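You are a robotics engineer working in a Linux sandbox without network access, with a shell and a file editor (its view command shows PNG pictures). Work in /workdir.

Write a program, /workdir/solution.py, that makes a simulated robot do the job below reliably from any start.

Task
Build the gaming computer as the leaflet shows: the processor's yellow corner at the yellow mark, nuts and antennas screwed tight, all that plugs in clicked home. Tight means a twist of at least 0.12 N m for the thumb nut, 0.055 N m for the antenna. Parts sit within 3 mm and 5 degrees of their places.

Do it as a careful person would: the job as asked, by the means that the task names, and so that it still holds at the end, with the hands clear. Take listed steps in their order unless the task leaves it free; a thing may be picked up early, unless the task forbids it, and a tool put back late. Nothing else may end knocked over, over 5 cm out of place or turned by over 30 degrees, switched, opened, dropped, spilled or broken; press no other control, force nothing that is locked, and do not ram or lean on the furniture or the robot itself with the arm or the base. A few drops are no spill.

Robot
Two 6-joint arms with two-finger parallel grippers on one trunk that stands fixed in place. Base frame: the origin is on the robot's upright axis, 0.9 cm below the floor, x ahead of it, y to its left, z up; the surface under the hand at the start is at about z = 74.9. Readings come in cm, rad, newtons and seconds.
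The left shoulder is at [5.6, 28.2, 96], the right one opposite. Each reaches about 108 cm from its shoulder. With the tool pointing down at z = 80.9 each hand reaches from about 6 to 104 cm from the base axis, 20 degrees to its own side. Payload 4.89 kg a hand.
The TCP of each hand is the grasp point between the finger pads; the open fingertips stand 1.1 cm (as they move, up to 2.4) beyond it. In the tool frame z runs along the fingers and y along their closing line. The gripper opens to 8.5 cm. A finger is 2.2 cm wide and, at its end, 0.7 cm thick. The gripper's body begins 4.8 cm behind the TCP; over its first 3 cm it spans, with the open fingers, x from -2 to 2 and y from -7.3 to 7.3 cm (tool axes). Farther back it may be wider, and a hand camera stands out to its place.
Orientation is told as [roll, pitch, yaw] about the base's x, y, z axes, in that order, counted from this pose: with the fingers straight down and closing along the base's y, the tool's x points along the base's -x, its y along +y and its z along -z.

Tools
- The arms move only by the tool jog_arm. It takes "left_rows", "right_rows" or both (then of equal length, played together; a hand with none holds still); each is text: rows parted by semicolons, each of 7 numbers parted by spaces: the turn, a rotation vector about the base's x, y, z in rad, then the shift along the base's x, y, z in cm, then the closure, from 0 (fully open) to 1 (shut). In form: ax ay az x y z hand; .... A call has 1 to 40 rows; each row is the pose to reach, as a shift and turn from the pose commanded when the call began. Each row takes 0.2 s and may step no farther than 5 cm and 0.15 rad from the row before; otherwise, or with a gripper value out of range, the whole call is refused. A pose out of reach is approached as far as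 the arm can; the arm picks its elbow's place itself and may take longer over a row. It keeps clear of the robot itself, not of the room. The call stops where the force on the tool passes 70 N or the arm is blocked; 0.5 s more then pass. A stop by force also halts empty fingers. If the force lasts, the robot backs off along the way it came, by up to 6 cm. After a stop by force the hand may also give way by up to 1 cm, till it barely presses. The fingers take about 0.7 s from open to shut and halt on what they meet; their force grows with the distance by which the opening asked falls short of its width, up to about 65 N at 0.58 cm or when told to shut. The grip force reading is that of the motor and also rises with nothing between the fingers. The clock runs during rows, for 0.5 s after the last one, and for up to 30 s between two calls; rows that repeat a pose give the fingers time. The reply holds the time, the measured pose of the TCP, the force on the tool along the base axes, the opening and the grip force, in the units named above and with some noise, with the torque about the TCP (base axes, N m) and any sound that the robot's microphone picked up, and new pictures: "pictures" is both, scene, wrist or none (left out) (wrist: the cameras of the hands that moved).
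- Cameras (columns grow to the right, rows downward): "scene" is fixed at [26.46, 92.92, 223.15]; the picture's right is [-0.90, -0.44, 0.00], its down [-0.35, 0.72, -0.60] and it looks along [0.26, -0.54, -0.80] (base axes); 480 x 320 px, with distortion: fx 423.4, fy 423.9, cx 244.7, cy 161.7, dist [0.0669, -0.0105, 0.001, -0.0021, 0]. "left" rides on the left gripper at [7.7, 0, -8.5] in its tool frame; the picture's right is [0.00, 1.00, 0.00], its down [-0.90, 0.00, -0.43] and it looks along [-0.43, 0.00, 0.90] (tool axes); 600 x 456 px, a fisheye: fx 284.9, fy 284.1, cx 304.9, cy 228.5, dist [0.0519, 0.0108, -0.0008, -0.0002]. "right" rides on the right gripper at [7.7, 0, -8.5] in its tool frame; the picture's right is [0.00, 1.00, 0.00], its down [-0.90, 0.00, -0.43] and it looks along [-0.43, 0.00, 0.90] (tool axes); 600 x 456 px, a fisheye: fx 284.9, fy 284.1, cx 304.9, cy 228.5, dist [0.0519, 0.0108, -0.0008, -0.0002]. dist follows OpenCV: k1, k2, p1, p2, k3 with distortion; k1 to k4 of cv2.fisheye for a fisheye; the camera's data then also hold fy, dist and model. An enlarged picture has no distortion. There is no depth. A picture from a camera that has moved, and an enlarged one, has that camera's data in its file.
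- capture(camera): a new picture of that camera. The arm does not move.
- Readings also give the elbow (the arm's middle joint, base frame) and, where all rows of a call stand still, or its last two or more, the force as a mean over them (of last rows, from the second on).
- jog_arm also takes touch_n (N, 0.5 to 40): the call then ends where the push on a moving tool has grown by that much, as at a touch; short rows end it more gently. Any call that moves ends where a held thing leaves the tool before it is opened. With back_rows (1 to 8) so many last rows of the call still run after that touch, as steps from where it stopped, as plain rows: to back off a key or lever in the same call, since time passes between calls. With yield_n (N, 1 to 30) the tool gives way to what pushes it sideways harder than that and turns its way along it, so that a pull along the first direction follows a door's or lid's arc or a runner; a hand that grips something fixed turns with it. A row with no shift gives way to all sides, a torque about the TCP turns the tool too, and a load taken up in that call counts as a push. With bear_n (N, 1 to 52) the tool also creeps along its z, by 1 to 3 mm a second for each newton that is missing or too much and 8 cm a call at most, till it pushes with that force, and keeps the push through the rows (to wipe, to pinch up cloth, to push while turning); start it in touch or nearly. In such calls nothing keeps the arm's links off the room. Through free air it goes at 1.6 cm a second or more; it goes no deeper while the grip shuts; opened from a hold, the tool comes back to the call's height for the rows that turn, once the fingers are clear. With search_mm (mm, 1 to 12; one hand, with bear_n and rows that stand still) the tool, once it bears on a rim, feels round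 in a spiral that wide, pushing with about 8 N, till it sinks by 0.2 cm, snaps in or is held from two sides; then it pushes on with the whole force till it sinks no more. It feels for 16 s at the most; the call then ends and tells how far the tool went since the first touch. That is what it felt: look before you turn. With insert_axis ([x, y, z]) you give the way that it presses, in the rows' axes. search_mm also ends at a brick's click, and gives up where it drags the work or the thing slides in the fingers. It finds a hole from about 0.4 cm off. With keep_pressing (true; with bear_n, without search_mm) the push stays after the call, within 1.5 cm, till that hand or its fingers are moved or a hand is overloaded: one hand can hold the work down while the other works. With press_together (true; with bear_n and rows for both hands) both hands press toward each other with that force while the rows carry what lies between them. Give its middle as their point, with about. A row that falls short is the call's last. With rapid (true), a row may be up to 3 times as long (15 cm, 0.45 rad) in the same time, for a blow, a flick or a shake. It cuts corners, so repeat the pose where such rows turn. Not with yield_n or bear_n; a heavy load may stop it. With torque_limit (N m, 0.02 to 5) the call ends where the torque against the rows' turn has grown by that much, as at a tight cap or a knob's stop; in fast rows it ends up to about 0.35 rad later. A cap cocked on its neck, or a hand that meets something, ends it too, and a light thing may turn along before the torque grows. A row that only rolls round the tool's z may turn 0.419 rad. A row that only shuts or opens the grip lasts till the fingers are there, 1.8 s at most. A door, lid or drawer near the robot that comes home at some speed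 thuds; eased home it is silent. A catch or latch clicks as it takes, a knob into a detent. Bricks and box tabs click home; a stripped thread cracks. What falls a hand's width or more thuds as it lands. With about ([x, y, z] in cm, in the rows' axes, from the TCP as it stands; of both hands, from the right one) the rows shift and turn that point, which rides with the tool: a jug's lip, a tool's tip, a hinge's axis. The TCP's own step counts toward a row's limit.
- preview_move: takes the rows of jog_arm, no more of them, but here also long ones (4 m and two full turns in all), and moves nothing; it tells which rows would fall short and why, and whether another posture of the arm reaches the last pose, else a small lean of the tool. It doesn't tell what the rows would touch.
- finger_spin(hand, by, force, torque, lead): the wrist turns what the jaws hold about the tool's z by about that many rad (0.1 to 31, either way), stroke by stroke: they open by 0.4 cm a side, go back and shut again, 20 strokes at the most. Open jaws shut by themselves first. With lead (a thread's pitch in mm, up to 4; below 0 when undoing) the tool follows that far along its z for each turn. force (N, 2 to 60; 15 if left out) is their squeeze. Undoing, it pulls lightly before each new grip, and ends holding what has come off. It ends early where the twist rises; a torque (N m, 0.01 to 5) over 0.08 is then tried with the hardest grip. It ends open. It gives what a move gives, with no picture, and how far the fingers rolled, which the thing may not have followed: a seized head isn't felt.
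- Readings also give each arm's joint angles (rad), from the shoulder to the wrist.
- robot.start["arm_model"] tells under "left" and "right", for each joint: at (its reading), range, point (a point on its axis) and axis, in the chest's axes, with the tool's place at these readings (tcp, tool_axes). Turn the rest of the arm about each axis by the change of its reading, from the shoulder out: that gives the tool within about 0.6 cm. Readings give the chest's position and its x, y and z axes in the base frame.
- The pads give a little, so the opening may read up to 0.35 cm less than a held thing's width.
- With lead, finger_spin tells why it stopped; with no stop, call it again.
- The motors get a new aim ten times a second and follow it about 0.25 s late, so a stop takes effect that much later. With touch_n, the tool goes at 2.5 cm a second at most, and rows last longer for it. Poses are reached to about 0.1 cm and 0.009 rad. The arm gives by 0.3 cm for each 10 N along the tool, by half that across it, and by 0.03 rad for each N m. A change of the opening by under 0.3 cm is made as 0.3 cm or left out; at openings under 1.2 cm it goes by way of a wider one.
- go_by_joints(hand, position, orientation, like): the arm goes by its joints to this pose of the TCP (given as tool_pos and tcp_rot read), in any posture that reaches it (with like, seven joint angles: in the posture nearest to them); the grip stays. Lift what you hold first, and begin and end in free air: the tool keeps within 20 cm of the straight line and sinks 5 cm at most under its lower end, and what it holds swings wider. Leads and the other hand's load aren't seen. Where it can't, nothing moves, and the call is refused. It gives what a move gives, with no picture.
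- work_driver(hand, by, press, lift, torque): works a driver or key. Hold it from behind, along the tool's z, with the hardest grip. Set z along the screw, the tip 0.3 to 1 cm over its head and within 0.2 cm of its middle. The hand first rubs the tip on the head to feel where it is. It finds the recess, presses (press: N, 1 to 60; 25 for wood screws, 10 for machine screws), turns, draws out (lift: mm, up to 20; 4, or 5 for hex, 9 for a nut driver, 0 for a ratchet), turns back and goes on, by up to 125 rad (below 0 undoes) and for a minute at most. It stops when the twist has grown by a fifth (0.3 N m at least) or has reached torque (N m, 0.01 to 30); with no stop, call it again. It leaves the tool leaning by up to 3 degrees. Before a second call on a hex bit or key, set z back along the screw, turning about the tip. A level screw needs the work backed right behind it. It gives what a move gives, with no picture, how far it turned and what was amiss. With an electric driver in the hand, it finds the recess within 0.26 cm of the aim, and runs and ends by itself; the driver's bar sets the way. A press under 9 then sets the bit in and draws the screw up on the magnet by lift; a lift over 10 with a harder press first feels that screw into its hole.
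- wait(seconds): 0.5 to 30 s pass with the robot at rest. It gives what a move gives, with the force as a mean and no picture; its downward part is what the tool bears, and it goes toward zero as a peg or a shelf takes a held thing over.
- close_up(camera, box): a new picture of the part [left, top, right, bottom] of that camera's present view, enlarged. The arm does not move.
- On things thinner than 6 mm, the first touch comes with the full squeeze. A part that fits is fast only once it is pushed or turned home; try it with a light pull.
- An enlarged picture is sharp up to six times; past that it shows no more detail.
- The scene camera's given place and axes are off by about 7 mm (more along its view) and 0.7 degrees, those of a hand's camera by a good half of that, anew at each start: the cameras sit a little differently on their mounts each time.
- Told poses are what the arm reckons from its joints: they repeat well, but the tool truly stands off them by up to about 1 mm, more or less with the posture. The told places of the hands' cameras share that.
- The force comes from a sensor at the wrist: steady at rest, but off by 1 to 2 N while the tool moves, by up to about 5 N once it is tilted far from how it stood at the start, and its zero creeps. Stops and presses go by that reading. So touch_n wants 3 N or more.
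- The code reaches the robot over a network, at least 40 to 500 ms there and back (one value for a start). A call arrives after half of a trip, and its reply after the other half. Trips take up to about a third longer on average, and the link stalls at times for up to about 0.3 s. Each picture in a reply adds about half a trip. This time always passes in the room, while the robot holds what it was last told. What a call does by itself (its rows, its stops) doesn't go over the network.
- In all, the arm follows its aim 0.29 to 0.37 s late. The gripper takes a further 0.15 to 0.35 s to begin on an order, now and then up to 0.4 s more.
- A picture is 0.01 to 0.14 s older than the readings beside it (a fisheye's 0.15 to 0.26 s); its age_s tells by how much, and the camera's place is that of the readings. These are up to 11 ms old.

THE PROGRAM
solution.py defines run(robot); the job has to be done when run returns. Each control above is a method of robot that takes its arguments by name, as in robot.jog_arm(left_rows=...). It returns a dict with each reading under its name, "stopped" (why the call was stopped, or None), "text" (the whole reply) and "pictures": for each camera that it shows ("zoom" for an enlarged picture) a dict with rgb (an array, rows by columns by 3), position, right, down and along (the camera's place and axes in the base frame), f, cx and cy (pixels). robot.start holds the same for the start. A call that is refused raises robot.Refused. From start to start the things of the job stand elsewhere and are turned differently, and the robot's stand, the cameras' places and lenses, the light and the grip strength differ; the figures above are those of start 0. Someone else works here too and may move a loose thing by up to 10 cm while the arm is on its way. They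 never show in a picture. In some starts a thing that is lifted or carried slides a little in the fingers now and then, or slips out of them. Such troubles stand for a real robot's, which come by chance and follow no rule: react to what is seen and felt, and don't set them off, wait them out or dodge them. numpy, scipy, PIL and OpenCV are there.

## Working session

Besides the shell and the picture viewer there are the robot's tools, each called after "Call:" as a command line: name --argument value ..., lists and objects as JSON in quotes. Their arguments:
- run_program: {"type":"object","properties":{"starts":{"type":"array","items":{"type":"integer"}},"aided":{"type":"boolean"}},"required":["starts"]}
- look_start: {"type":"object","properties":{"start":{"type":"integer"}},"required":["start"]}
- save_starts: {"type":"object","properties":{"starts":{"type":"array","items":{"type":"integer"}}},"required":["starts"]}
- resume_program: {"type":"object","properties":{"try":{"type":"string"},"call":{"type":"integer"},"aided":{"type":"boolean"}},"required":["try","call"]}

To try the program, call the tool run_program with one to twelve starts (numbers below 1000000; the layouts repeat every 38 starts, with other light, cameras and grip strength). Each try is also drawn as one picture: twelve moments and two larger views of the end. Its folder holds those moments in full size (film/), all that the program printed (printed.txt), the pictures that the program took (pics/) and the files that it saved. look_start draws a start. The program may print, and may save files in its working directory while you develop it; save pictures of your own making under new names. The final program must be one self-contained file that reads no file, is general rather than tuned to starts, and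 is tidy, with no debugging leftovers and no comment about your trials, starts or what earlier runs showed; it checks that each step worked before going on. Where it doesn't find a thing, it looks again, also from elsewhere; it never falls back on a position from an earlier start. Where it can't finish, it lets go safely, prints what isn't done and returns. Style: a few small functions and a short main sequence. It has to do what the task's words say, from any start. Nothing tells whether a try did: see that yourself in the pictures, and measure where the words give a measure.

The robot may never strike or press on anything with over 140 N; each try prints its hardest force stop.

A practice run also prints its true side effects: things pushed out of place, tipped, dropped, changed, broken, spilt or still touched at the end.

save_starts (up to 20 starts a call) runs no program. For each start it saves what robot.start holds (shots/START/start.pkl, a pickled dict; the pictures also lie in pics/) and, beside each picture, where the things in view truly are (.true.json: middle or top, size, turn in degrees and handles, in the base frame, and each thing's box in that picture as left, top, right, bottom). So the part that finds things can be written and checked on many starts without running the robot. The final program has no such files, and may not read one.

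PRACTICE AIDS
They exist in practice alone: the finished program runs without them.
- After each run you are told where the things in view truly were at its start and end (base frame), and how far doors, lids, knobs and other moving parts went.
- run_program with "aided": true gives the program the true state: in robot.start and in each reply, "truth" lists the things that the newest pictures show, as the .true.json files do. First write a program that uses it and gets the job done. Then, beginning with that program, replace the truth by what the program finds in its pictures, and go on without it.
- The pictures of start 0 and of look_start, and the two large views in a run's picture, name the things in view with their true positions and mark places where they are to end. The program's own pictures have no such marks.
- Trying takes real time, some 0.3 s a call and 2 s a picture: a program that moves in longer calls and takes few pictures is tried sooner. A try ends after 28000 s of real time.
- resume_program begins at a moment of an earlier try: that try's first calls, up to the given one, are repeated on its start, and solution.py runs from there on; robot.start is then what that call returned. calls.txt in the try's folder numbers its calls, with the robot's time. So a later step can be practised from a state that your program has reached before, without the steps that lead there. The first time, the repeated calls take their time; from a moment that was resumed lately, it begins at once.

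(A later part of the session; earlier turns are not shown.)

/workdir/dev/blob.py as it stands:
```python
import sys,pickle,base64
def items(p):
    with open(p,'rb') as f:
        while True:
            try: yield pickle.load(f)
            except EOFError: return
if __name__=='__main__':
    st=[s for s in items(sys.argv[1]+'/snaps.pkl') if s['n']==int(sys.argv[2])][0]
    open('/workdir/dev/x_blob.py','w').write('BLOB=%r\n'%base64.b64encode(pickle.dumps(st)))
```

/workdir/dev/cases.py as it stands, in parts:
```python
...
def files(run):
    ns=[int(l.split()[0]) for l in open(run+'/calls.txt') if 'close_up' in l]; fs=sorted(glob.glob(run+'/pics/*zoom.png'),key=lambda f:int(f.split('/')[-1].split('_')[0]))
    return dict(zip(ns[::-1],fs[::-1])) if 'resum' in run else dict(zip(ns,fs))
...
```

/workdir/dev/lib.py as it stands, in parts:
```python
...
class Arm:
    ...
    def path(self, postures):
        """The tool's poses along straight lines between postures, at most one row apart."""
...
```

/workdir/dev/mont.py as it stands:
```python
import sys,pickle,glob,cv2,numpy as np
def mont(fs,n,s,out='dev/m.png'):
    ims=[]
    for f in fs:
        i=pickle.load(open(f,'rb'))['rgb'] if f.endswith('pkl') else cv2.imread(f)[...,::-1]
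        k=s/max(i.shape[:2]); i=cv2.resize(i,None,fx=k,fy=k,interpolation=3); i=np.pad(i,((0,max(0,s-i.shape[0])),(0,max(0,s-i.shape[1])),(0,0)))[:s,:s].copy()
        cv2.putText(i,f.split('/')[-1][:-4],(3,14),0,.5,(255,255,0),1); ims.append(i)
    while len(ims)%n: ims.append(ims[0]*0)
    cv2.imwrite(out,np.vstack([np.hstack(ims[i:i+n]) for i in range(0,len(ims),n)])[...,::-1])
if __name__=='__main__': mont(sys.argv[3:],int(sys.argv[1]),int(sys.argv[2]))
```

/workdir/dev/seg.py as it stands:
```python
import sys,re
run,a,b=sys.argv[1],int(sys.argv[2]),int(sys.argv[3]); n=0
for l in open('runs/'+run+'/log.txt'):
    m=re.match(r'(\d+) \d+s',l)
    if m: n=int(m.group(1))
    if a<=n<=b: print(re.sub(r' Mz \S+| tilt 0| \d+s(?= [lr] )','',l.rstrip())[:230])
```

Call:
run_program --starts '[1,3,4,7,8,10,11,12,15,16,19,20]' --aided true

```text
start 1: the program ran to its end; ended at 1772 s after 728 calls; force stops 0; side effects: none; picture: runs/021_start1/film.png
truly, at the start (base frame, cm): computer frame middle [84.4, 2.6, 76.6], turned -77.0 degrees; processor middle [70.9, 39.2, 75.8], turned -81.0 degrees; cooler middle [76.8, 28.7, 76.5], turned -81.0 degrees; thumb nut middle [76.2, 42.0, 76.9], turned -81.0 degrees; cooler fan middle [88.4, 33.8, 75.5], turned -81.0 degrees; antenna middle [88.8, 43.9, 79.0], turned -81.0 degrees; thumb nut middle [76.9, 37.6, 76.9], turned -81.0 degrees; cooler fan middle [89.4, 27.2, 75.5], turned -81.0 degrees; antenna middle [89.4, 39.6, 79.0], turned -81.0 degrees; small heat sink middle [82.8, 40.8, 75.5], turned -81.0 degrees; memory stick middle [84.3, -21.0, 76.7], turned -82.0 degrees; memory stick middle [84.9, -24.9, 76.7], turned -82.0 degrees; power module middle [80.6, -37.0, 76.5], turned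 -82.0 degrees; sound card middle [84.3, -36.5, 77.2], turned -82.0 degrees; graphics card middle [101.8, -25.6, 76.7], turned -82.0 degrees; purple drive middle [88.1, -35.5, 79.6], turned -82.0 degrees
truly, at the end (base frame, cm): computer frame middle [84.5, 2.6, 76.6], turned -77.0 degrees; processor middle [86.2, 10.8, 76.8], turned -77.0 degrees; cooler middle [86.2, 10.9, 78.8], turned -77.0 degrees; thumb nut middle [87.4, 6.1, 79.8], turned -175.0 degrees; cooler fan middle [83.5, 10.3, 80.9], turned -77.0 degrees; antenna middle [79.3, 16.5, 82.2], turned 121.0 degrees; thumb nut middle [85.1, 15.6, 79.8], turned 64.0 degrees; cooler fan middle [88.8, 11.6, 80.9], turned -77.0 degrees; antenna middle [89.3, 18.8, 82.2], turned 119.0 degrees; small heat sink middle [77.9, 9.6, 77.3], turned -77.0 degrees; memory stick middle [87.2, 2.4, 78.2], turned -77.0 degrees; memory stick middle [87.8, -0.2, 78.2], turned -77.0 degrees; power module middle [79.5, -0.7, 78.0], turned -77.0 degrees; sound card middle [76.8, -1.8, 78.8], turned -77.0 degrees; graphics card middle [74.2, 8.6, 79.7], turned -77.0 degrees; purple drive middle [85.8, -8.7, 81.0], turned -77.0 degrees
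The computer is built.

start 3: the program ran to its end; ended at 2387 s after 831 calls; force stops 1, the hardest at 70 N; side effects: none; picture: runs/021_start3/film.png
truly, at the start (base frame, cm): computer frame middle [78.2, 1.3, 75.8], turned 6.0 degrees; processor middle [71.6, 39.0, 74.9], turned -92.0 degrees; cooler middle [75.5, 27.5, 75.6], turned -92.0 degrees; thumb nut middle [77.4, 40.7, 76.0], turned -92.0 degrees; cooler fan middle [87.8, 30.3, 74.6], turned -92.0 degrees; antenna middle [90.2, 40.3, 78.2], turned -92.0 degrees; thumb nut middle [77.2, 36.3, 76.0], turned -92.0 degrees; cooler fan middle [87.6, 23.7, 74.6], turned -92.0 degrees; antenna middle [90.0, 35.9, 78.2], turned -92.0 degrees; small heat sink middle [83.7, 38.4, 74.6], turned -92.0 degrees; memory stick middle [74.8, -24.0, 75.8], turned -91.0 degrees; memory stick middle [74.8, -28.0, 75.8], turned -91.0 degrees; power module middle [68.7, -39.4, 75.6], turned -91.0 degrees; sound card middle [72.4, -39.5, 76.4], turned -91.0 degrees; graphics card middle [96.4, -30.9, 74.6], turned 94.0 degrees; purple drive middle [76.4, -39.0, 78.8], turned -91.0 degrees
truly, at the end (base frame, cm): computer frame middle [78.3, 1.4, 75.8], turned 5.0 degrees; processor middle [70.4, 4.2, 76.0], turned 5.0 degrees; cooler middle [70.3, 4.1, 77.9], turned 5.0 degrees; thumb nut middle [75.3, 4.7, 79.0], turned -85.0 degrees; cooler fan middle [70.5, 1.4, 80.1], turned 5.0 degrees; antenna middle [63.8, -1.9, 81.3], turned 78.0 degrees; thumb nut middle [65.5, 3.8, 78.9], turned 143.0 degrees; cooler fan middle [70.0, 6.8, 80.1], turned 95.0 degrees; antenna middle [62.9, 8.4, 81.3], turned 80.0 degrees; small heat sink middle [70.5, -4.3, 76.4], turned 6.0 degrees;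 memory stick middle [78.9, 4.0, 77.4], turned 6.0 degrees; memory stick middle [81.6, 4.3, 77.4], turned 5.0 degrees; power module middle [81.0, -4.1, 77.1], turned 5.0 degrees; sound card middle [81.7, -6.9, 77.9], turned 5.0 degrees; graphics card middle [71.0, -8.1, 78.8], turned 5.0 degrees; purple drive middle [89.8, 1.1, 80.2], turned 5.0 degrees
Trying the first fan again: the first fan is not where it was
Trying the second fan again: it does not sit right
Trying the graphics card again: it has slid in the fingers
The computer is built.

start 4: the program ran to its end; ended at 2914 s after 614 calls; force stops 0; side effects: none; picture: runs/021_start4/film.png
truly, at the start (base frame, cm): computer frame middle [80.8, 4.0, 75.6], turned 5.0 degrees; processor middle [69.7, 40.4, 74.8], turned -86.0 degrees; cooler middle [74.5, 29.8, 75.5], turned -86.0 degrees; thumb nut middle [75.1, 42.7, 75.9], turned -86.0 degrees; cooler fan middle [86.1, 33.7, 74.5], turned -86.0 degrees; antenna middle [87.4, 43.5, 77.9], turned -86.0 degrees; thumb nut middle [75.3, 38.4, 75.9], turned -86.0 degrees; cooler fan middle [86.6, 27.3, 74.5], turned -86.0 degrees; antenna middle [87.7, 39.3, 77.9], turned -86.0 degrees; small heat sink middle [81.4, 41.0, 74.5], turned -86.0 degrees; memory stick middle [86.1, -17.8, 75.7], turned -90.0 degrees; memory stick middle [86.2, -21.6, 75.7], turned -90.0 degrees; power module middle [80.5, -32.7, 75.5], turned -90.0 degrees; sound card middle [84.1, -32.7, 76.2], turned -90.0 degrees; graphics card middle [107.9, -30.7, 74.5], turned 80.0 degrees; purple drive middle [87.9, -32.2, 78.5], turned -90.0 degrees
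truly, at the end (base frame, cm): computer frame middle [80.8, 4.0, 75.6], turned 5.0 degrees; processor middle [73.1, 6.7, 75.8], turned 5.0 degrees; cooler middle [73.0, 6.6, 77.7], turned 5.0 degrees; thumb nut middle [77.8, 7.2, 78.7], turned 65.0 degrees; cooler fan middle [86.1, 33.7, 74.5], turned -86.0 degrees; antenna middle [87.4, 43.5, 77.9], turned -86.0 degrees; thumb nut middle [68.3, 6.3, 78.7], turned -53.0 degrees; cooler fan middle [73.0, 9.3, 79.9], turned 6.0 degrees; antenna middle [87.7, 39.3, 77.9], turned -86.0 degrees; small heat sink middle [81.4, 41.0, 74.5], turned -86.0 degrees; memory stick middle [86.1, -17.8, 75.7], turned -90.0 degrees; memory stick middle [86.2, -21.6, 75.7], turned -90.0 degrees; power module middle [80.5, -32.7, 75.5], turned -90.0 degrees; sound card middle [84.1, -32.7, 76.2], turned -90.0 degrees; graphics card middle [107.9, -30.7, 74.5], turned 80.0 degrees; purple drive middle [87.9, -32.2, 78.5], turned -90.0 degrees
Trying the first fan again: it does not sit right
Trying the first fan again: it does not sit right
r(arm))
    ~~~~~~~~~~^^^^^^^^^^^^^^^^^^
  File "solution.py", line 1006, in park
    self.travel(arm, aside)
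    ~~~~~~~~~~~^^^^^^^^^^^^
  File "solution.py", line 995, in travel
    stopped = arm.jog([*tools, goal])
  File "solution.py", line 1972, in jog
    r=_jog(a,tools,**k); e=(a.tool-tools[-1])[:3,3]
  File "solution.py", line 485, in jog
    reply = self.read(self.robot.jog_arm(**{self.side + "_rows": text}, **options))
                      ~~~~~~~~~~~~~~~~~~^^^^^^^^^^^^^^^^^^^^^^^^^^^^^^^^^^^^^^^^^^
  File "solution.py", line 1999, in f
    if r.get('clock',0)>CAP: raise RuntimeError('clock cap')
                             ^^^^^^^^^^^^^^^^^^^^^^^^^^^^^^^
RuntimeError: clock cap

start 7: the program ran to its end; ended at 2000 s after 782 calls; force stops 0; side effects: none; picture: runs/021_start7/film.png
truly, at the start (base frame, cm): computer frame middle [74.7, 20.0, 75.5], turned 134.0 degrees; processor middle [62.0, 59.8, 74.6], turned -86.0 degrees; cooler middle [67.0, 48.6, 75.3], turned -86.0 degrees; thumb nut middle [67.7, 62.2, 75.8], turned -86.0 degrees; cooler fan middle [79.3, 52.7, 74.3], turned -86.0 degrees; antenna middle [80.7, 63.0, 77.9], turned -86.0 degrees; thumb nut middle [68.0, 57.7, 75.8], turned -86.0 degrees; cooler fan middle [79.7, 45.9, 74.3], turned -86.0 degrees; antenna middle [80.9, 58.5, 77.9], turned -86.0 degrees; small heat sink middle [74.3, 60.4, 74.3], turned -86.0 degrees; memory stick middle [77.2, -2.8, 75.6], turned -80.0 degrees; memory stick middle [77.8, -6.8, 75.6], turned -80.0 degrees; power module middle [74.0, -19.3, 75.3], turned -80.0 degrees; sound card middle [77.7, -18.7, 76.1], turned -80.0 degrees; graphics card middle [101.7, -12.1, 74.3], turned -83.0 degrees; purple drive middle [81.6, -17.5, 78.6], turned -80.0 degrees
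truly, at the end (base frame, cm): computer frame middle [74.6, 20.0, 75.5], turned 134.0 degrees; processor middle [77.4, 11.9, 75.7], turned 134.0 degrees; cooler middle [77.6, 11.9, 77.7], turned 134.0 degrees; thumb nut middle [74.0, 15.5, 78.7], turned 143.0 degrees; cooler fan middle [79.6, 13.8, 79.9], turned 133.0 degrees; antenna middle [86.5, 10.5, 81.1], turned 7.0 degrees; thumb nut middle [80.9, 8.2, 78.7], turned 14.0 degrees; cooler fan middle [75.6, 9.9, 79.9], turned 134.0 degrees; antenna middle [78.9, 3.3, 81.1], turned 8.0 degrees; small heat sink middle [84.1, 17.3, 76.1], turned 134.0 degrees; memory stick middle [72.2, 18.8, 77.1], turned 134.0 degrees; memory stick middle [70.3, 20.8, 77.1], turned 134.0 degrees; power module middle [77.3, 25.6, 76.9], turned 134.0 degrees; sound card middle [79.1, 27.9, 77.7], turned 134.0 degrees; graphics card middle [86.8, 20.2, 78.6], turned 134.0 degrees; purple drive middle [67.6, 29.4, 80.0], turned 134.0 degrees
Trying the first memory stick again: the right arm has no free way
Trying the first memory stick again: the right arm was stopped on its way: it fell short
Trying the first memory stick again: the right arm was stopped on its way: it fell short
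Trying the first memory stick again: it has slid in the fingers
Trying the graphics card again: the jaws did not get it
Trying the graphics card again: the jaws did not get it
Trying the graphics card again: the jaws did not get it
Trying the graphics card again: the jaws did not get it
Trying the teal drive again: it has slid in the fingers
The computer is built.

start 8: the program ran to its end; ended at 1789 s after 746 calls; force stops 0; side effects: none; picture: runs/021_start8/film.png
truly, at the start (base frame, cm): computer frame middle [76.7, -1.7, 76.5], turned -152.0 degrees; processor middle [74.4, 37.7, 75.6], turned -103.0 degrees; cooler middle [76.0, 26.1, 76.3], turned -103.0 degrees; thumb nut middle [80.2, 38.4, 76.7], turned -103.0 degrees; cooler fan middle [88.4, 26.6, 75.4], turned -103.0 degrees; antenna middle [92.4, 35.7, 78.8], turned -103.0 degrees; thumb nut middle [79.3, 34.2, 76.7], turned -103.0 degrees; cooler fan middle [87.0, 20.2, 75.4], turned -103.0 degrees; antenna middle [91.4, 31.5, 78.8], turned -103.0 degrees; small heat sink middle [85.8, 35.0, 75.4], turned -103.0 degrees; memory stick middle [71.7, -26.8, 76.6], turned -96.0 degrees; memory stick middle [71.3, -30.6, 76.6], turned -96.0 degrees; power module middle [64.5, -41.2, 76.3], turned -96.0 degrees; sound card middle [68.2, -41.6, 77.1], turned -96.0 degrees; graphics card middle [92.4, -37.3, 75.4], turned 84.0 degrees; purple drive middle [72.0, -41.4, 79.4], turned -96.0 degrees
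truly, at the end (base frame, cm): computer frame middle [76.4, -1.9, 76.5], turned -152.0 degrees; processor middle [84.5, -1.5, 76.7], turned -152.0 degrees; cooler middle [84.6, -1.3, 78.6], turned -152.0 degrees; thumb nut middle [80.3, -3.7, 79.6], turned 73.0 degrees; cooler fan middle [83.4, 1.0, 80.7], turned -152.0 degrees; antenna middle [88.2, 6.5, 81.9], turned 45.0 degrees; thumb nut middle [88.8, 0.8, 79.6], turned 52.0 degrees; cooler fan middle [85.8, -3.7, 80.7], turned -62.0 degrees; antenna middle [92.8, -2.4, 82.1], turned 27.0 degrees; small heat sink middle [81.3, 6.1, 77.1], turned -152.0 degrees; memory stick middle [76.8, -4.4, 78.0], turned -152.0 degrees; memory stick middle [74.5, -5.7, 78.0], turned -152.0 degrees; power module middle [71.9, 2.1, 77.8], turned -152.0 degrees; sound card middle [70.3, 4.4, 78.6], turned -153.0 degrees; graphics card middle [79.5, 9.4, 79.4], turned -152.0 degrees; purple drive middle [65.9, -5.8, 80.8], turned -153.0 degrees
Trying the first fan again: the first fan is not where it was
The computer is built.

start 10: the program ran to its end; ended at 2175 s after 634 calls; force stops 0; side effects: none; picture: runs/021_start10/film.png
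truly, at the start (base frame, cm): computer frame middle [77.0, 5.5, 77.4], turned -74.0 degrees; processor middle [61.7, 43.4, 76.5], turned -79.0 degrees; cooler middle [68.2, 32.7, 77.2], turned -79.0 degrees; thumb nut middle [67.1, 46.6, 77.7], turned -79.0 degrees; cooler fan middle [80.2, 38.5, 76.2], turned -79.0 degrees; antenna middle [80.2, 49.1, 79.9], turned -79.0 degrees; thumb nut middle [68.0, 42.1, 77.7], turned -79.0 degrees; cooler fan middle [81.5, 31.6, 76.2], turned -79.0 degrees; antenna middle [81.1, 44.6, 79.9], turned -79.0 degrees; small heat sink middle [74.1, 45.6, 76.2], turned -79.0 degrees; memory stick middle [79.4, -17.8, 77.5], turned -78.0 degrees; memory stick middle [80.3, -21.8, 77.5], turned -78.0 degrees; power module middle [76.6, -34.8, 77.2], turned -78.0 degrees; sound card middle [80.4, -34.0, 78.0], turned -78.0 degrees; graphics card middle [105.9, -23.1, 76.2], turned 98.0 degrees; purple drive middle [84.4, -32.7, 80.5], turned -78.0 degrees
truly, at the end (base frame, cm): computer frame middle [77.0, 5.5, 77.4], turned -74.0 degrees; processor middle [78.4, 14.2, 77.6], turned -74.0 degrees; cooler middle [78.3, 14.2, 79.6], turned -74.0 degrees; thumb nut middle [79.8, 9.3, 80.7], turned 36.0 degrees; cooler fan middle [75.6, 13.5, 81.9], turned -74.0 degrees; antenna middle [80.2, 49.1, 79.9], turned -79.0 degrees; thumb nut middle [77.0, 19.2, 80.7], turned -103.0 degrees; cooler fan middle [81.0, 15.0, 81.9], turned -74.0 degrees; antenna middle [81.1, 44.6, 79.9], turned -79.0 degrees; small heat sink middle [69.7, 12.5, 78.0], turned -74.0 degrees; memory stick middle [79.8, 5.5, 79.0], turned -74.0 degrees; memory stick middle [80.6, 2.7, 79.0], turned -74.0 degrees; power module middle [71.9, 1.7, 78.8], turned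 -74.0 degrees; sound card middle [69.2, 0.5, 79.6], turned -74.0 degrees; graphics card middle [108.0, -13.5, 76.2], turned 88.0 degrees; purple drive middle [84.4, -32.7, 80.5], turned -78.0 degrees
Trying the graphics card again: the jaws did not get it
Trying the graphics card again: no way to take it to its seat was found
Trying the graphics card again: no way to take it to its seat was found
Trying the graphics card again: no way to take it to its seat was found
Trying the graphics card again: no way to take it to its seat was found
Trying the graphics card again: no way to take it to its seat was found
Trying the graphics card again: no way to take it to its seat was found
Trying the graphics card again: no way to take it to its seat was found
Trying the graphics card again: no way to take it to its seat was found
Trying the graphics card again: no way to take it to its seat was found
Trying the graphics card again: no way to take it to its seat was found
Trying the graphics card again: no way to take it to its seat was found
Trying the graphics card again: no way to take it to its seat was found
Stopped: the graphics card could not be mounted. Not done: graphics card, purple drive, orange drive, teal drive, flash key, first antenna, second antenna

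start 11: the program ran to its end; ended at 2126 s after 721 calls; force stops 0; side effects: none; picture: runs/021_start11/film.png
truly, at the start (base frame, cm): computer frame middle [78.0, -3.3, 75.8], turned 3.0 degrees; processor middle [66.9, 40.8, 75.0], turned -91.0 degrees; cooler middle [70.9, 29.7, 75.6], turned -91.0 degrees; thumb nut middle [72.5, 42.6, 76.1], turned -91.0 degrees; cooler fan middle [82.9, 32.7, 74.7], turned -91.0 degrees; antenna middle [85.0, 42.4, 78.1], turned -91.0 degrees; thumb nut middle [72.4, 38.3, 76.1], turned -91.0 degrees; cooler fan middle [82.8, 26.2, 74.7], turned -91.0 degrees; antenna middle [84.9, 38.1, 78.1], turned -91.0 degrees; small heat sink middle [78.7, 40.4, 74.7], turned -91.0 degrees; memory stick middle [74.3, -21.2, 75.9], turned -89.0 degrees; memory stick middle [74.3, -25.1, 75.9], turned -89.0 degrees; power module middle [68.7, -36.3, 75.6], turned -89.0 degrees; sound card middle [72.3, -36.3, 76.4], turned -89.0 degrees; graphics card middle [96.6, -29.4, 74.7], turned 95.0 degrees; purple drive middle [76.2, -35.8, 78.7], turned -89.0 degrees
truly, at the end (base frame, cm): computer frame middle [78.1, -3.2, 75.8], turned 2.0 degrees; processor middle [70.6, -0.1, 76.0], turned 2.0 degrees; cooler middle [70.4, -0.2, 77.9], turned 2.0 degrees; thumb nut middle [75.3, 0.1, 78.9], turned 43.0 degrees; cooler fan middle [70.5, -2.8, 80.0], turned 2.0 degrees; antenna middle [85.0, 42.4, 78.1], turned -91.0 degrees; thumb nut middle [65.7, -0.3, 78.9], turned -132.0 degrees; cooler fan middle [70.3, 2.5, 80.0], turned 3.0 degrees; antenna middle [84.9, 38.1, 78.1], turned -91.0 degrees; small heat sink middle [70.2, -8.3, 76.4], turned -178.0 degrees; memory stick middle [78.8, -0.7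, 77.4], turned 2.0 degrees; memory stick middle [81.5, -0.6, 77.4], turned 2.0 degrees; power module middle [80.4, -8.7, 77.1], turned 3.0 degrees; sound card middle [80.9, -11.4, 77.9], turned 2.0 degrees; graphics card middle [70.5, -12.0, 78.7], turned 2.0 degrees; purple drive middle [89.3, -4.1, 80.1], turned 3.0 degrees
Trying the heat sink again: the heat sink is not where it was
Trying the flash key again: it does not go into its seat
Trying the flash key again: it does not go into its seat
Trying the flash key again: the flash key is not where it was
Trying the flash key again: no way to take it to its seat was found
Trying the flash key again: no way to take it to its seat was found
Trying the flash key again: no way to take it to its seat was found
Trying the flash key again: no way to take it to its seat was found
Trying the flash key again: no way to take it to its seat was found
Trying the flash key again: no way to take it to its seat was found
Trying the flash key again: no way to take it to its seat was found
Trying the flash key again: no way to take it to its seat was found
Trying the flash key again: no way to take it to its seat was found
Trying the flash key again: no way to take it to its seat was found
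Trying the flash key again: no way to take it to its seat was found
Trying the flash key again: no way to take it to its seat was found
Stopped: the flash key could not be mounted. Not done: flash key, first antenna, second antenna

start 12: the program ran to its end; ended at 1819 s after 737 calls; force stops 0; side effects: none; picture: runs/021_start12/film.png
truly, at the start (base frame, cm): computer frame middle [83.0, 5.9, 77.0], turned 23.0 degrees; processor middle [65.8, 45.4, 76.1], turned -85.0 degrees; cooler middle [71.4, 33.9, 76.8], turned -85.0 degrees; thumb nut middle [71.7, 48.1, 77.3], turned -85.0 degrees; cooler fan middle [84.1, 38.5, 75.8], turned -85.0 degrees; antenna middle [85.2, 49.4, 79.5], turned -85.0 degrees; thumb nut middle [72.1, 43.4, 77.3], turned -85.0 degrees; cooler fan middle [84.8, 31.4, 75.8], turned -85.0 degrees; antenna middle [85.7, 44.7, 79.5], turned -85.0 degrees; small heat sink middle [78.7, 46.4, 75.8], turned -85.0 degrees; memory stick middle [82.2, -14.8, 77.1], turned -80.0 degrees; memory stick middle [83.0, -18.9, 77.1], turned -80.0 degrees; power module middle [78.9, -32.1, 76.8], turned -80.0 degrees; sound card middle [82.9, -31.4, 77.7], turned -80.0 degrees; graphics card middle [106.6, -19.7, 76.6], turned 16.0 degrees; purple drive middle [86.9, -30.1, 80.2], turned -80.0 degrees
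truly, at the end (base frame, cm): computer frame middle [82.9, 5.9, 77.0], turned 23.0 degrees; processor middle [74.0, 6.1, 77.2], turned 23.0 degrees; cooler middle [73.9, 6.0, 79.3], turned 23.0 degrees; thumb nut middle [78.7, 8.2, 80.4], turned -7.0 degrees; cooler fan middle [75.1, 3.4, 81.6], turned 23.0 degrees; antenna middle [69.3, -2.3, 82.9], turned 157.0 degrees; thumb nut middle [69.1, 4.0, 80.4], turned 179.0 degrees; cooler fan middle [72.8, 8.7, 81.6], turned 23.0 degrees; antenna middle [65.0, 7.9, 82.9], turned 163.0 degrees; small heat sink middle [76.8, -2.5, 77.7], turned -157.0 degrees; memory stick middle [82.6, 8.7, 78.7], turned 23.0 degrees; memory stick middle [85.3, 9.8, 78.7], turned 23.0 degrees; power module middle [87.4, 1.2, 78.5], turned 23.0 degrees; sound card middle [89.0, -1.5, 79.3], turned 24.0 degrees; graphics card middle [78.6, -6.1, 80.2], turned 23.0 degrees; purple drive middle [94.7, 9.3, 81.7], turned 23.0 degrees
Trying the heat sink again: the heat sink is not where it was
The computer is built.

start 15: the program ran to its end; ended at 2349 s after 863 calls; force stops 0; side effects: none; picture: runs/021_start15/film.png
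truly, at the start (base frame, cm): computer frame middle [82.6, 4.1, 75.4], turned -84.0 degrees; processor middle [69.0, 40.8, 74.6], turned -80.0 degrees; cooler middle [74.9, 30.8, 75.3], turned -80.0 degrees; thumb nut middle [74.1, 43.6, 75.7], turned -80.0 degrees; cooler fan middle [86.0, 35.9, 74.3], turned -80.0 degrees; antenna middle [86.2, 45.8, 77.7], turned -80.0 degrees; thumb nut middle [74.8, 39.4, 75.7], turned -80.0 degrees; cooler fan middle [87.1, 29.6, 74.3], turned -80.0 degrees; antenna middle [86.9, 41.6, 77.7], turned -80.0 degrees; small heat sink middle [80.5, 42.6, 74.3], turned -80.0 degrees; memory stick middle [80.2, -18.6, 75.5], turned -84.0 degrees; memory stick middle [80.6, -22.3, 75.5], turned -84.0 degrees; power module middle [76.1, -33.9, 75.3], turned -84.0 degrees; sound card middle [79.6, -33.6, 76.0], turned -84.0 degrees; graphics card middle [102.2, -24.6, 74.3], turned 96.0 degrees; purple drive middle [83.4, -32.7, 78.3], turned -84.0 degrees
truly, at the end (base frame, cm): computer frame middle [82.4, 4.1, 75.4], turned -83.0 degrees; processor middle [84.9, 11.8, 75.6], turned -83.0 degrees; cooler middle [84.9, 11.9, 77.5], turned -83.0 degrees; thumb nut middle [85.5, 7.2, 78.5], turned -63.0 degrees; cooler fan middle [82.3, 11.6, 79.6], turned -83.0 degrees; antenna middle [78.9, 18.0, 80.8], turned 48.0 degrees; thumb nut middle [84.4, 16.6, 78.5], turned 156.0 degrees; cooler fan middle [87.5, 12.3, 79.6], turned -83.0 degrees; antenna middle [88.8, 19.2, 80.8], turned 49.0 degrees; small heat sink middle [76.8, 11.6, 76.0], turned -83.0 degrees; memory stick middle [85.0, 3.7, 77.0], turned -83.0 degrees; memory stick middle [85.3, 1.0, 77.0], turned -83.0 degrees; power module middle [77.2, 1.4, 76.7], turned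 -84.0 degrees; sound card middle [74.6, 0.7, 77.5], turned -84.0 degrees; graphics card middle [73.2, 10.9, 78.3], turned -83.0 degrees; purple drive middle [82.4, -6.9, 79.7], turned -83.0 degrees
Trying the graphics card again: the fingers met something on the way to it
Trying the graphics card again: the right arm was stopped on its way: stopped in row 19 (right hand): the held thing left the tool; the commanded pose is now the measured one
Trying the graphics card again: the jaws did not get it
Trying the graphics card again: it has slid in the fingers
Trying the graphics card again: it is not to be made out in the fingers
The computer is built.

start 16: the program ran to its end; ended at 2225 s after 810 calls; force stops 0; side effects: none; picture: runs/021_start16/film.png
truly, at the start (base frame, cm): computer frame middle [82.1, 1.7, 76.8], turned -88.0 degrees; processor middle [67.9, 40.6, 75.9], turned -88.0 degrees; cooler middle [72.7, 28.8, 76.6], turned -88.0 degrees; thumb nut middle [73.8, 42.8, 77.0], turned -88.0 degrees; cooler fan middle [85.5, 32.6, 75.5], turned -88.0 degrees; antenna middle [87.3, 43.2, 79.3], turned -88.0 degrees; thumb nut middle [73.9, 38.1, 77.0], turned -88.0 degrees; cooler fan middle [85.7, 25.5, 75.5], turned -88.0 degrees; antenna middle [87.4, 38.5, 79.3], turned -88.0 degrees; small heat sink middle [80.6, 40.7, 75.5], turned -88.0 degrees; memory stick middle [75.7, -23.9, 76.8], turned -102.0 degrees; memory stick middle [74.9, -27.9, 76.8], turned -102.0 degrees; power module middle [66.3, -38.5, 76.6], turned -102.0 degrees; sound card middle [70.1, -39.3, 77.4], turned -102.0 degrees; graphics card middle [95.4, -36.5, 75.6], turned -100.0 degrees; purple drive middle [74.3, -39.6, 79.9], turned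 -102.0 degrees
truly, at the end (base frame, cm): computer frame middle [82.1, 1.7, 76.8], turned -89.0 degrees; processor middle [85.7, 9.8, 77.0], turned -89.0 degrees; cooler middle [85.6, 9.9, 79.0], turned -89.0 degrees; thumb nut middle [85.8, 4.7, 80.1], turned 116.0 degrees; cooler fan middle [82.8, 9.9, 81.3], turned -89.0 degrees; antenna middle [79.7, 17.2, 82.6], turned 162.0 degrees; thumb nut middle [85.6, 15.0, 80.1], turned -53.0 degrees; cooler fan middle [88.5, 10.0, 81.3], turned -88.0 degrees; antenna middle [90.6, 17.4, 82.6], turned 162.0 degrees; small heat sink middle [76.8, 10.4, 77.4], turned -89.0 degrees; memory stick middle [84.9, 0.9, 78.4], turned -89.0 degrees; memory stick middle [84.9, -2.0, 78.4], turned -89.0 degrees; power module middle [76.2, -0.7, 78.2], turned -88.0 degrees; sound card middle [73.2, -1.2, 79.0], turned -89.0 degrees; graphics card middle [72.7, 10.1, 80.0], turned -89.0 degrees; purple drive middle [81.0, -10.3, 81.4], turned -89.0 degrees
Trying the processor again: it slipped out of the fingers
Trying the processor again: the fingers met something on the way to it
Trying the processor again: it slipped out of the fingers
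Trying the teal drive again: it has slid in the fingers
The computer is built.

start 19: the program ran to its end; ended at 2265 s after 846 calls; force stops 0; side effects: none; picture: runs/021_start19/film.png
truly, at the start (base frame, cm): computer frame middle [82.1, 9.8, 76.4], turned 24.0 degrees; processor middle [68.9, 46.1, 75.6], turned -87.0 degrees; cooler middle [73.5, 35.7, 76.2], turned -87.0 degrees; thumb nut middle [74.2, 48.3, 76.7], turned -87.0 degrees; cooler fan middle [85.0, 39.4, 75.3], turned -87.0 degrees; antenna middle [86.3, 49.1, 78.7], turned -87.0 degrees; thumb nut middle [74.4, 44.1, 76.7], turned -87.0 degrees; cooler fan middle [85.4, 33.1, 75.3], turned -87.0 degrees; antenna middle [86.5, 44.9, 78.7], turned -87.0 degrees; small heat sink middle [80.4, 46.6, 75.3], turned -87.0 degrees; memory stick middle [81.8, -11.7, 76.5], turned -82.0 degrees; memory stick middle [82.4, -15.4, 76.5], turned -82.0 degrees; power module middle [78.4, -27.0, 76.2], turned -82.0 degrees; sound card middle [81.9, -26.5, 77.0], turned -82.0 degrees; graphics card middle [104.7, -20.0, 75.3], turned 87.0 degrees; purple drive middle [85.5, -25.5, 79.3], turned -82.0 degrees
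truly, at the end (base frame, cm): computer frame middle [82.0, 9.8, 76.4], turned 24.0 degrees; processor middle [74.0, 9.8, 76.6], turned 24.0 degrees; cooler middle [74.0, 9.8, 78.4], turned 24.0 degrees; thumb nut middle [78.3, 11.8, 79.4], turned -109.0 degrees; cooler fan middle [75.0, 7.4, 80.5], turned 24.0 degrees; antenna middle [70.0, 2.3, 81.7], turned -142.0 degrees; thumb nut middle [69.7, 7.9, 79.4], turned 122.0 degrees; cooler fan middle [72.9, 12.1, 80.5], turned 24.0 degrees; antenna middle [66.0, 11.3, 81.7], turned -153.0 degrees; small heat sink middle [76.7, 2.3, 77.0], turned 24.0 degrees; memory stick middle [81.7, 12.3, 77.9], turned 24.0 degrees; memory stick middle [84.1, 13.4, 77.9], turned 24.0 degrees; power module middle [86.1, 5.7, 77.7], turned 25.0 degrees; sound card middle [87.5, 3.4, 78.5], turned 25.0 degrees; graphics card middle [78.4, -1.0, 79.3], turned 24.0 degrees; purple drive middle [92.5, 13.1, 80.6], turned 24.0 degrees
Trying the heat sink again: it has slid in the fingers
Trying the sound card again: the sound card is not where it was
Trying the sound card again: it has slid in the fingers
Trying the sound card again: the right arm has no free way
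Trying the graphics card again: the jaws did not get it
Trying the graphics card again: the graphics card is not where it was
Trying the graphics card again: it has slid in the fingers
The computer is built.

start 20: the program ran to its end; ended at 989 s after 377 calls; force stops 0; side effects: pc2 memory1 is still touched; picture: runs/021_start20/film.png
truly, at the start (base frame, cm): computer frame middle [77.6, -4.2, 77.0], turned 17.0 degrees; processor middle [66.1, 39.8, 76.1], turned -87.0 degrees; cooler middle [70.8, 29.3, 76.8], turned -87.0 degrees; thumb nut middle [71.4, 42.1, 77.2], turned -87.0 degrees; cooler fan middle [82.4, 33.1, 75.8], turned -87.0 degrees; antenna middle [83.7, 42.8, 79.2], turned -87.0 degrees; thumb nut middle [71.7, 37.8, 77.2], turned -87.0 degrees; cooler fan middle [82.8, 26.7, 75.8], turned -87.0 degrees; antenna middle [83.9, 38.6, 79.2], turned -87.0 degrees; small heat sink middle [77.7, 40.4, 75.8], turned -87.0 degrees; memory stick middle [74.5, -23.5, 77.0], turned -97.0 degrees; memory stick middle [74.1, -27.2, 77.0], turned -97.0 degrees; power module middle [67.1, -37.5, 76.8], turned -97.0 degrees; sound card middle [70.7, -37.9, 77.5], turned -97.0 degrees; graphics card middle [94.7, -35.0, 75.9], turned -110.0 degrees; purple drive middle [74.5, -37.9, 79.9], turned -97.0 degrees
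truly, at the end (base frame, cm): computer frame middle [77.5, -4.2, 77.0], turned 17.0 degrees; processor middle [69.5, -3.1, 77.1], turned 17.0 degrees; cooler middle [69.5, -3.1, 79.0], turned 17.0 degrees; thumb nut middle [74.0, -1.7, 80.0], turned -63.0 degrees; cooler fan middle [70.2, -5.6, 81.1], turned 17.0 degrees; antenna middle [83.7, 42.8, 79.2], turned -87.0 degrees; thumb nut middle [65.0, -4.4, 80.0], turned 173.0 degrees; cooler fan middle [68.7, -0.7, 81.1], turned 17.0 degrees; antenna middle [83.9, 38.6, 79.2], turned -87.0 degrees; small heat sink middle [71.2, -11.0, 77.6], turned 17.0 degrees; memory stick middle [77.6, -1.5, 88.5], turned 16.0 degrees; memory stick middle [74.1, -27.2, 77.0], turned -97.0 degrees; power module middle [67.1, -37.5, 76.8], turned -97.0 degrees; sound card middle [70.7, -37.9, 77.5], turned -97.0 degrees; graphics card middle [94.7, -35.0, 75.9], turned -110.0 degrees; purple drive middle [74.5, -37.9, 79.9], turned -97.0 degrees
Trying the first memory stick again: the left arm was stopped on its way: it fell short
Trying the first memory stick again: the left arm was stopped on its way: it fell short
Trying the first memory stick again: the left arm was stopped on its way: it fell short
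Trying the first memory stick again: the left arm was stopped on its way: it fell short
Trying the first memory stick again: the left arm was stopped on its way: it fell short
Trying the first memory stick again: the left arm was stopped on its way: it fell short
Stopped: the first memory stick could not be mounted. Not done: first memory stick, second memory stick, power module, sound card, graphics card, purple drive, orange drive, teal drive, flash key, first antenna, second antenna
Clearing the left hand: the left arm was stopped on its way: it fell short
Clearing the right hand: the left arm was stopped on its way: it fell short
```

```bash
cd /workdir; python dev/brief.py runs/021_* | grep -E '##|\*\*' | cut -c1-900
```

```text
## runs/021_start1
## runs/021_start10
card 449: S86 S102 o[50.08 -.25 3.04] R-push S94 S99 o[46.22 -.07 2.9] R-swive **488 the jaws did not get it; S101 S91 o[47.1 -.11 3.07] R-push S77 S92 o[47.41 -.13 3.03] R-push S86 S90 o[45.92 -.12 2.96] R-push S87 S91 o[45.38 -.13 2.92] **545 no way to take it to its seat wa; S83 S88 o[45.36 -.06 2.92] **553 no way to take it to its seat wa; S89 S100 o[45.39 -.15 2.92] **561 no way to take it to its seat wa; S98 S90 o[45.39 -.2 2.92] **569 no way to take it to its seat wa; S95 S90 o[45.38 -.08 2.92] **577 no way to take it to its seat wa; S84 S90 o[45.38 -.13 2.92] **585 no way to take it to its seat wa; S92 S85 o[45.38 -.08 2.92] **593 no way to take it to its seat wa; S93 S97 o[45.41 -.21 2.92] **601 no way to take it to its seat wa; S94 S92 o[45.38 -.07 2.92] **609 no way to take it to its seat wa; S95 S88 o[45.38 -.04 2.92] **617 no way to take it to its seat wa; S86 S97 o[45.35 -.
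## runs/021_start11
sink 299: L-mount-1. **303 is not where it was; S89 S103 o[42.63 -1.6 1.51] L-mount-1. p8 h.02 p22 SNAP h-.07 p1 h-.07
key 548: R-mount-.92 p8 h.65 p8 h.66 p22 h.67 p22 h.65 p1 h.63 **570 flash key it does not go into it; R-mount-.92 p8 h.66 p8 h.65 p22 h.65 p22 h.65 p1 h.64 **584 flash key it does not go into it; R-mount-.92 p8 h.61 p22 h.61 p37 h.61 p52 h.61 p1 h.61 **602 flash key the flash key is not w; S80 S76 S73 S64 S87 S121 o[9.13 -3.08 1.83] **631 flash key no way to take it to i; S91 S111 o[9.15 -3.1 1.82] **639 flash key no way to take it to i; S80 S113 o[9.12 -3.05 1.83] **647 flash key no way to take it to i; S97 S102 o[9.11 -3.12 1.8] **655 flash key no way to take it to i; S110 o[9.05 -3.08 1.82] **663 flash key no way to take it to i; S99 S99 o[9.09 -3.09 1.8] **671 flash key no way to take it to i; S86 S104 o[9.08 -3.07 1.81] **679 flash key no way to take it to i; S112 o[9.11 -3.05 1.82] **687 flash key no way to take it to i; S93 S105 o[9.05 -3.03 1.83] **696 flash key no way to take i
## runs/021_start12
sink 306: L-mount-1. **310 is not where it was; S113 S124 o[42.67 -1.8 1.23] L-mount-1. p8 SNAP h-.09 p1 h-.09
## runs/021_start15
card 438: S77 S107 o[43.81 -.04 3.13] R-swive **459 the fingers met something on the; THUD **461 the right arm was stopped on its; S93 S97 o[39.71 1.41 2.88] R-swive **482 the jaws did not get it; S104 S115 o[40.46 -.02 3.09] R-swive R-hand_0. A(.41 .53) **509 it has slid in the fingers; R-hand_-.01 A(.37 .39) **514 it is not to be made out in the ; R-hand_-.01 A(.53 .52) L-hand_-.13 A(.62 .64) R-mount-1. A(.66 .63) p8 h.13 p22 SNAP h.02 p1 h.02
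## runs/021_start16
proce 24: L-mount-1. THUD **33 it slipped out of the fingers; S86 S120 o[.42 .07 .05] L-swive **53 the fingers met something on the ; S56 S62 S82 S102 o[.47 .1 .05] L-set_d-.71 **79 it slipped out of the fingers; S110 S99 o[15.14 .14 .4] L-mount-.99 p8 h-.09 p1 h-.09 o[.05 .02 0.]
drive 620: R-mount-1. **631 teal drive it has slid in the fi; R-mount-1. p8 h.82 p22 SNAP h-.08 p1 h-.08
## runs/021_start19
sink 322: L-mount-1. **333 it has slid in the fingers; L-mount-1. p8 h.08 p22 h.06 p37 SNAP h-.31 p1 h-.3
card 429: R-hand_-1. **442 sound card the sound card is not; R-hand_-1. L-hand_.87 A(.57 .15) **459 sound card it has slid in the fi; L-hand_.86 **462 sound card the right arm has no ; L-hand_.86 R-mount-.99 p8 h1.3 p8 h1.23 p22 h1.03 p22 SNAP h.68 p1 h.68
card 489: S84 S106 o[30.39 -.06 1.83] R-swive **512 the jaws did not get it; S88 S110 o[30.32 -.04 1.76] R-swive R-hand_0. A(.51 .57) **540 is not where it was; R-hand_0. A(.64 .69) L-mount-.99 A(.23 .55) **560 it has slid in the fingers; L-mount-1. A(.68 .67) p8 h.87 p8 h.22 p22 h.21 p37 SNAP h.02 p1 h.03
## runs/021_start20
stick 347: R-mount-1. A([0. 0.) **363 the left arm was stopped on its ; R-mount-1. **365 the left arm was stopped on its ; R-mount-1. **367 the left arm was stopped on its ; R-mount-1. **369 the left arm was stopped on its ; R-mount-1. **371 the left arm was stopped on its ; **373 the left arm was stopped on its ; 989s
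## runs/021_start3
fan 274: L-mount-1. **278 is not where it was; S111 S110 o[23.23 -5.41 .15] L-mount-1. p8 h.2 p8 h.03 p22 h.01 p37 h-.01 p1 h.03 o[.15 .08 0.] p20 p36 p52 SNAP p1
fan 324: L-mount-1. p8 h.19 p22 h.16 p37 h-.12 p1 h-.1 o[.07 .13 .02] p20 p36 p52 p1 o[.31 .04 .06] **361 it does not sit right; S72 S71 o[.23 .19 .07] p20 p36 p52 p1 o[.26 .09 .06] L-mount-1. p8 h.29 p8 h.12 p22 h-.03 p37 h-.07 p1 h.01 o[.15 .05 0.] p20 p36 p52 SNAP p1
card 561: S90 S108 o[32.49 -.02 2.08] R-hand_0. A(.19 .83) **585 it has slid in the fingers; R-hand_-.01 A(.77 .76) L-mount-1. A(.59 .59) p8 h.71 p8 h.16 p22 h.15 p37 SNAP h.03 p1 h.03
## runs/021_start4
fan 261: L-mount-1. A(.67 .48) p8 h.23 p8 h.24 p22 h.21 p22 h.18 p37 h.07 p52 h.02 p1 h.08 o[.15 .14 .03] p20 p36 p52 p1 o[.29 .02 .07] **304 it does not sit right; S63 S26 S44 S60 S46 S59 S63 S54 S72 S66 S34 S55 S65 S38 S59 S2 S55 S57 S28 S56 S75 S47 S87 S75 S67 S63 S34 S38 S76 S59 S38 S64 S20 S104 S15 S35 S56 S50 S41 S22 S56 S20 o[.25 .15 .07] p20 p36 p52 p1 o[.31 .05 .07] **504 it does not sit right; S65 S67 S50 S57 S73 S62 S26 S56 S63 S80 S38 S55 S55 S62 S32 S43 S55 S56 S37 S50 S46 S114 S31 S69 S68 **85, in jog reply = self.read(self.robot.jog_arm(**{self.side + "_rows": text}, **options)) ~~~~~~~~~~~~~~~~~~^^^^^^^^^^^^^^^^^^^^^^^^^^^^^^^^^^^^^^^^^^ File "solution.py", line 1999, in f if r.get('clock',0)>CAP: raise RuntimeError('clock cap') ^^^^^^^^^^^^^^^^^^^^^^^^^^^^^^^ RuntimeError: clock cap; 2899s
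## runs/021_start7
stick 312: L-mount-.99 A([0. 0.) **323 the right arm has no free way; L-mount-.99 A([0. 0.) **328 the right arm was stopped on its; L-mount-.99 A([0. 0.) **334 the right arm was stopped on its; L-mount-.99 A(.00 .10) **341 it has slid in the fingers; L-mount-.99 A(.98 .04) p8 SNAP h.06 p1 h.06
card 428: S85 S92 o[36.5 -.02 2.69] R-swive **451 the jaws did not get it; S80 S106 o[36.98 -.03 2.64] R-swive **474 the jaws did not get it; S85 S101 o[37.44 -.01 2.6] R-swive **495 the jaws did not get it; S93 S98 o[38.11 -.04 2.51] R-swive **516 the jaws did not get it; THUD S64 S83 S68 S43 o[22.69 1.13 1.62] R-hand_0. L-mount-.97 A(.72 .74) p8 h.14 p22 SNAP h.06 p1 h.06
drive 616: L-mount-.71 A(.91 .01) **631 teal drive it has slid in the fi; L-mount-.71 p8 h1.14 p22 h.33 p37 SNAP h-.07 p1 h-.07
## runs/021_start8
fan 264: L-mount-.97 **268 is not where it was; S120 S109 o[25.16 -5.29 .77] L-mount-.99 p8 h.04 p22 h.02 p37 SNAP h-.07 p1 h-.07
```

```bash
cd /workdir && python dev/seg.py 021_start20 357 368 | cut -c1-260; echo; python dev/seg.py 021_start7 320 342 | cut -c1-260; ls runs/021_start20/film | tail -3
```

```text
357 r 17 [77.53 -1.54 91.2] F [-.6 -.8 -.2] w .68 40.1
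watch frame .46/.90 [-.03 -.08 .04] [0. 0. -0.] TRUE [-.02 -.01 -.26]
in_grip .45/.62 [0. -.01 0.] [-.4 0. -.2] TRUE [.07 .03 .01]
360 l 35 [61.14 -3.79 93.29] F [4.2 -1.7 8.1] w 8.52 .1
362 l 40 [41.19 -7.89 107.98] F [5.4 -1.3 6.7] w 8.52 .1
363 l 7 [50.3 -6.85 101.08] F [4. -1.5 7.6] w 8.52 .0
aside [0. 0. 0.] [-0. 0. -0.] TRUE [.07 -.09 .02]
TROUBLE 363 first memory stick the left arm was stopped on its way: it fell short
plan right mount .1 z [0. 0. -1.] w .62
364 l 40 [50.31 -6.85 103.87] F [4.5 -1.4 7.2] w 8.52 .1
365 l 2 [50.16 -6.84 102.98] F [4.5 -1.5 7.5] w 8.52 .0
TROUBLE 365 first memory stick the left arm was stopped on its way: it fell short
plan right mount .1 z [0. 0. -1.] w .62
366 l 40 [50.15 -6.84 103.89] F [3.9 -1.5 7.4] w 8.52 .0
367 l 2 [50.16 -6.84 103.89] F [4.1 -1.1 7.1] w 8.52 .1
TROUBLE 367 first memory stick the left arm was stopped on its way: it fell short
plan right mount .1 z [0. 0. -1.] w .62
368 l 40 [50.16 -6.84 103.89] F [4. -.9 7.2] w 8.52 .2

320 l 7 [77. -2.86 81.41] F [-1. -.8 -1.3] w .72 47.7
321 l 28 [72.32 18.85 89.83] F [-.4 -.9 -.4] w .72 47.9
watch frame .41/.82 [.02 .02 .02] [0. 0. .1] TRUE [-.05 -.01 -.36]
in_grip .31/.46 [.03 .03 -.06] [-.1 .2 .3] TRUE [-.1 -.06 -.47] tilt 2
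aside [0. 0. 0.] [-0. 0. 0.] TRUE [-.08 -.03 -.53] tilt 2
TROUBLE 323 first memory stick the right arm has no free way
plan left mount .3 z [-0. .13 -.99] w .66
324 l 3 [72.32 18.85 89.84] F [0. -.7 -.7] w .72 47.7
watch frame .41/.83 [0. -0. 0.] [0. 0. -0.] TRUE [-.05 -.01 -.36]
in_grip .30/.48 [.03 .03 -.06] [-.2 .2 .3] TRUE [-.1 -.06 -.48] tilt 2
327 r 36 [53.24 9.13 103.66] F [-1.5 -1.6 2.3] w 8.53 .0
328 r 7 [53.89 -1.49 106.34] F [-1.3 -1.2 1.9] w 8.53 .1
aside [0. 0. 0.] [-0. 0. 0.] TRUE [-.08 -.03 -.54] tilt 2
TROUBLE 328 first memory stick the right arm was stopped on its way: it fell short
plan left mount .3 z [-0. .13 -.99] w .66
329 r 20 [41.99 -51.96 112.03] F [-.1 .9 .6] w 8.53 .1
330 l 3 [72.31 18.88 89.83] F [-.6 -.7 -1.1] w .72 47.7
watch frame .40/.83 [0. 0. 0.] [0. 0. 0.] TRUE [-.06 -.01 -.36]
in_grip .26/.42 [.02 .02 -.06] [-.2 .2 .3] TRUE [-.08 -.08 -.48] tilt 2
333 r 35 [56.4 9.29 96.31] F [-2.4 -1.3 3.4] w 8.53 .0
334 r 7 [59.33 .31 100.57] F [-1.9 -1.1 2.7] w 8.53 .0
aside [0. 0. 0.] [-0. 0. 0.] TRUE [-.07 .04 -.53] tilt 2
TROUBLE 334 first memory stick the right arm was stopped on its way: it fell short
plan left mount .3 z [-0. .13 -.99] w .66
335 r 22 [42.04 -51.98 112.01] F [-.2 .8 .5] w 8.53 .1
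336 l 3 [72.31 18.89 89.83] F [-.8 -.6 -1.] w .72 47.5
watch frame .41/.84 [0. 0. 0.] [0. 0. 0.] TRUE [-.06 -.02 -.36]
in_grip .30/.46 [.03 .03 -.06] [-.2 .2 .3] TRUE [-.09 0. -.47] tilt 2
339 r 23 [77.56 4.88 95.86] F [-1.8 3.7 1.] w 8.53 .1
341 r 23 [41.99 -52.07 112.02] F [.1 .9 .5] w 8.53 .1
aside .45/1.00 .52/1.10 [-.05 -.04 -.49] [-.6 1. .1] TRUE [-.02 -.03 -.04] tilt 2
in_grip .47/.69 [.02 .02 -.01] [.1 -.1 .1] TRUE [-.04 -.05 -.03] tilt 2
TROUBLE 341 first memory stick it has slid in the fingers
plan left mount .1 z [0. .12 -.99] w .66
342 l 3 [72.34 18.9 90.32] F [-.5 -1.6 -.9] w .72 47.6
watch frame .41/.86 [-.02 -.01 .01] [0. 0. -0.] TRUE [-.03 -.01 -.38]
in_grip .45/.66 [-.04 -.02 .01] [-0. 0. .2] TRUE [.02 .04 -.03] tilt 1
09_649s.png
10_893s.png
11_989s.png
```

```bash
cd /workdir && grep -E "^ *(360|362|364) " runs/021_start20/calls.txt | cut -c1-200; grep -E "^(360|362|363|364) " runs/021_start20/miss.txt; grep -E "^(327|333) " runs/021_start7/miss.txt; grep -E "^(360|362|364) " runs/021_start20/log.txt; ls runs/021_start20 | grep -v jpg; python dev/mont.py 2 700 runs/021_start20/film/11_989s.png $(python - <<'EOF'
import sys; sys.path.insert(0,'dev')
from cases import *
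print(files('runs/021_start20')[361])
EOF
)
```

```text
360 969.5 s jog_arm
362 972.3 s jog_arm
364 975.7 s jog_arm
360 left 0 0 0.084 -0.023 -0.018 0.0027 0.0069 0.0098
362 left 0 1 -0.81 -59.89 -4.02 -1.037 -0.9416 1.3615
363 left 0 0 0.035 0.002 -0.063 0.0057 0.0011 -0.0029
364 left 0 1 8.31 -58.85 -8.13 -0.9499 -1.0654 1.4291
327 right 0 1 -5.099 -13.868 7.122 -0.0619 0.2147 0.0594
333 right 0 1 -0.023 -11.968 2.514 -0.3895 0.1384 0.1134
360 970s l 35 [61.14 -3.79 93.29] F [4.2 -1.7 8.1] Mz .4 w 8.52 .1 
362 972s l 40 [41.19 -7.89 107.98] F [5.4 -1.3 6.7] Mz .09 w 8.52 .1 
364 976s l 40 [50.31 -6.85 103.87] F [4.5 -1.4 7.2] Mz .24 w 8.52 .1 
calls.txt
cases.pkl
film
film.png
log.txt
miss.txt
pics
printed.txt
snaps.pkl
solution.py
```

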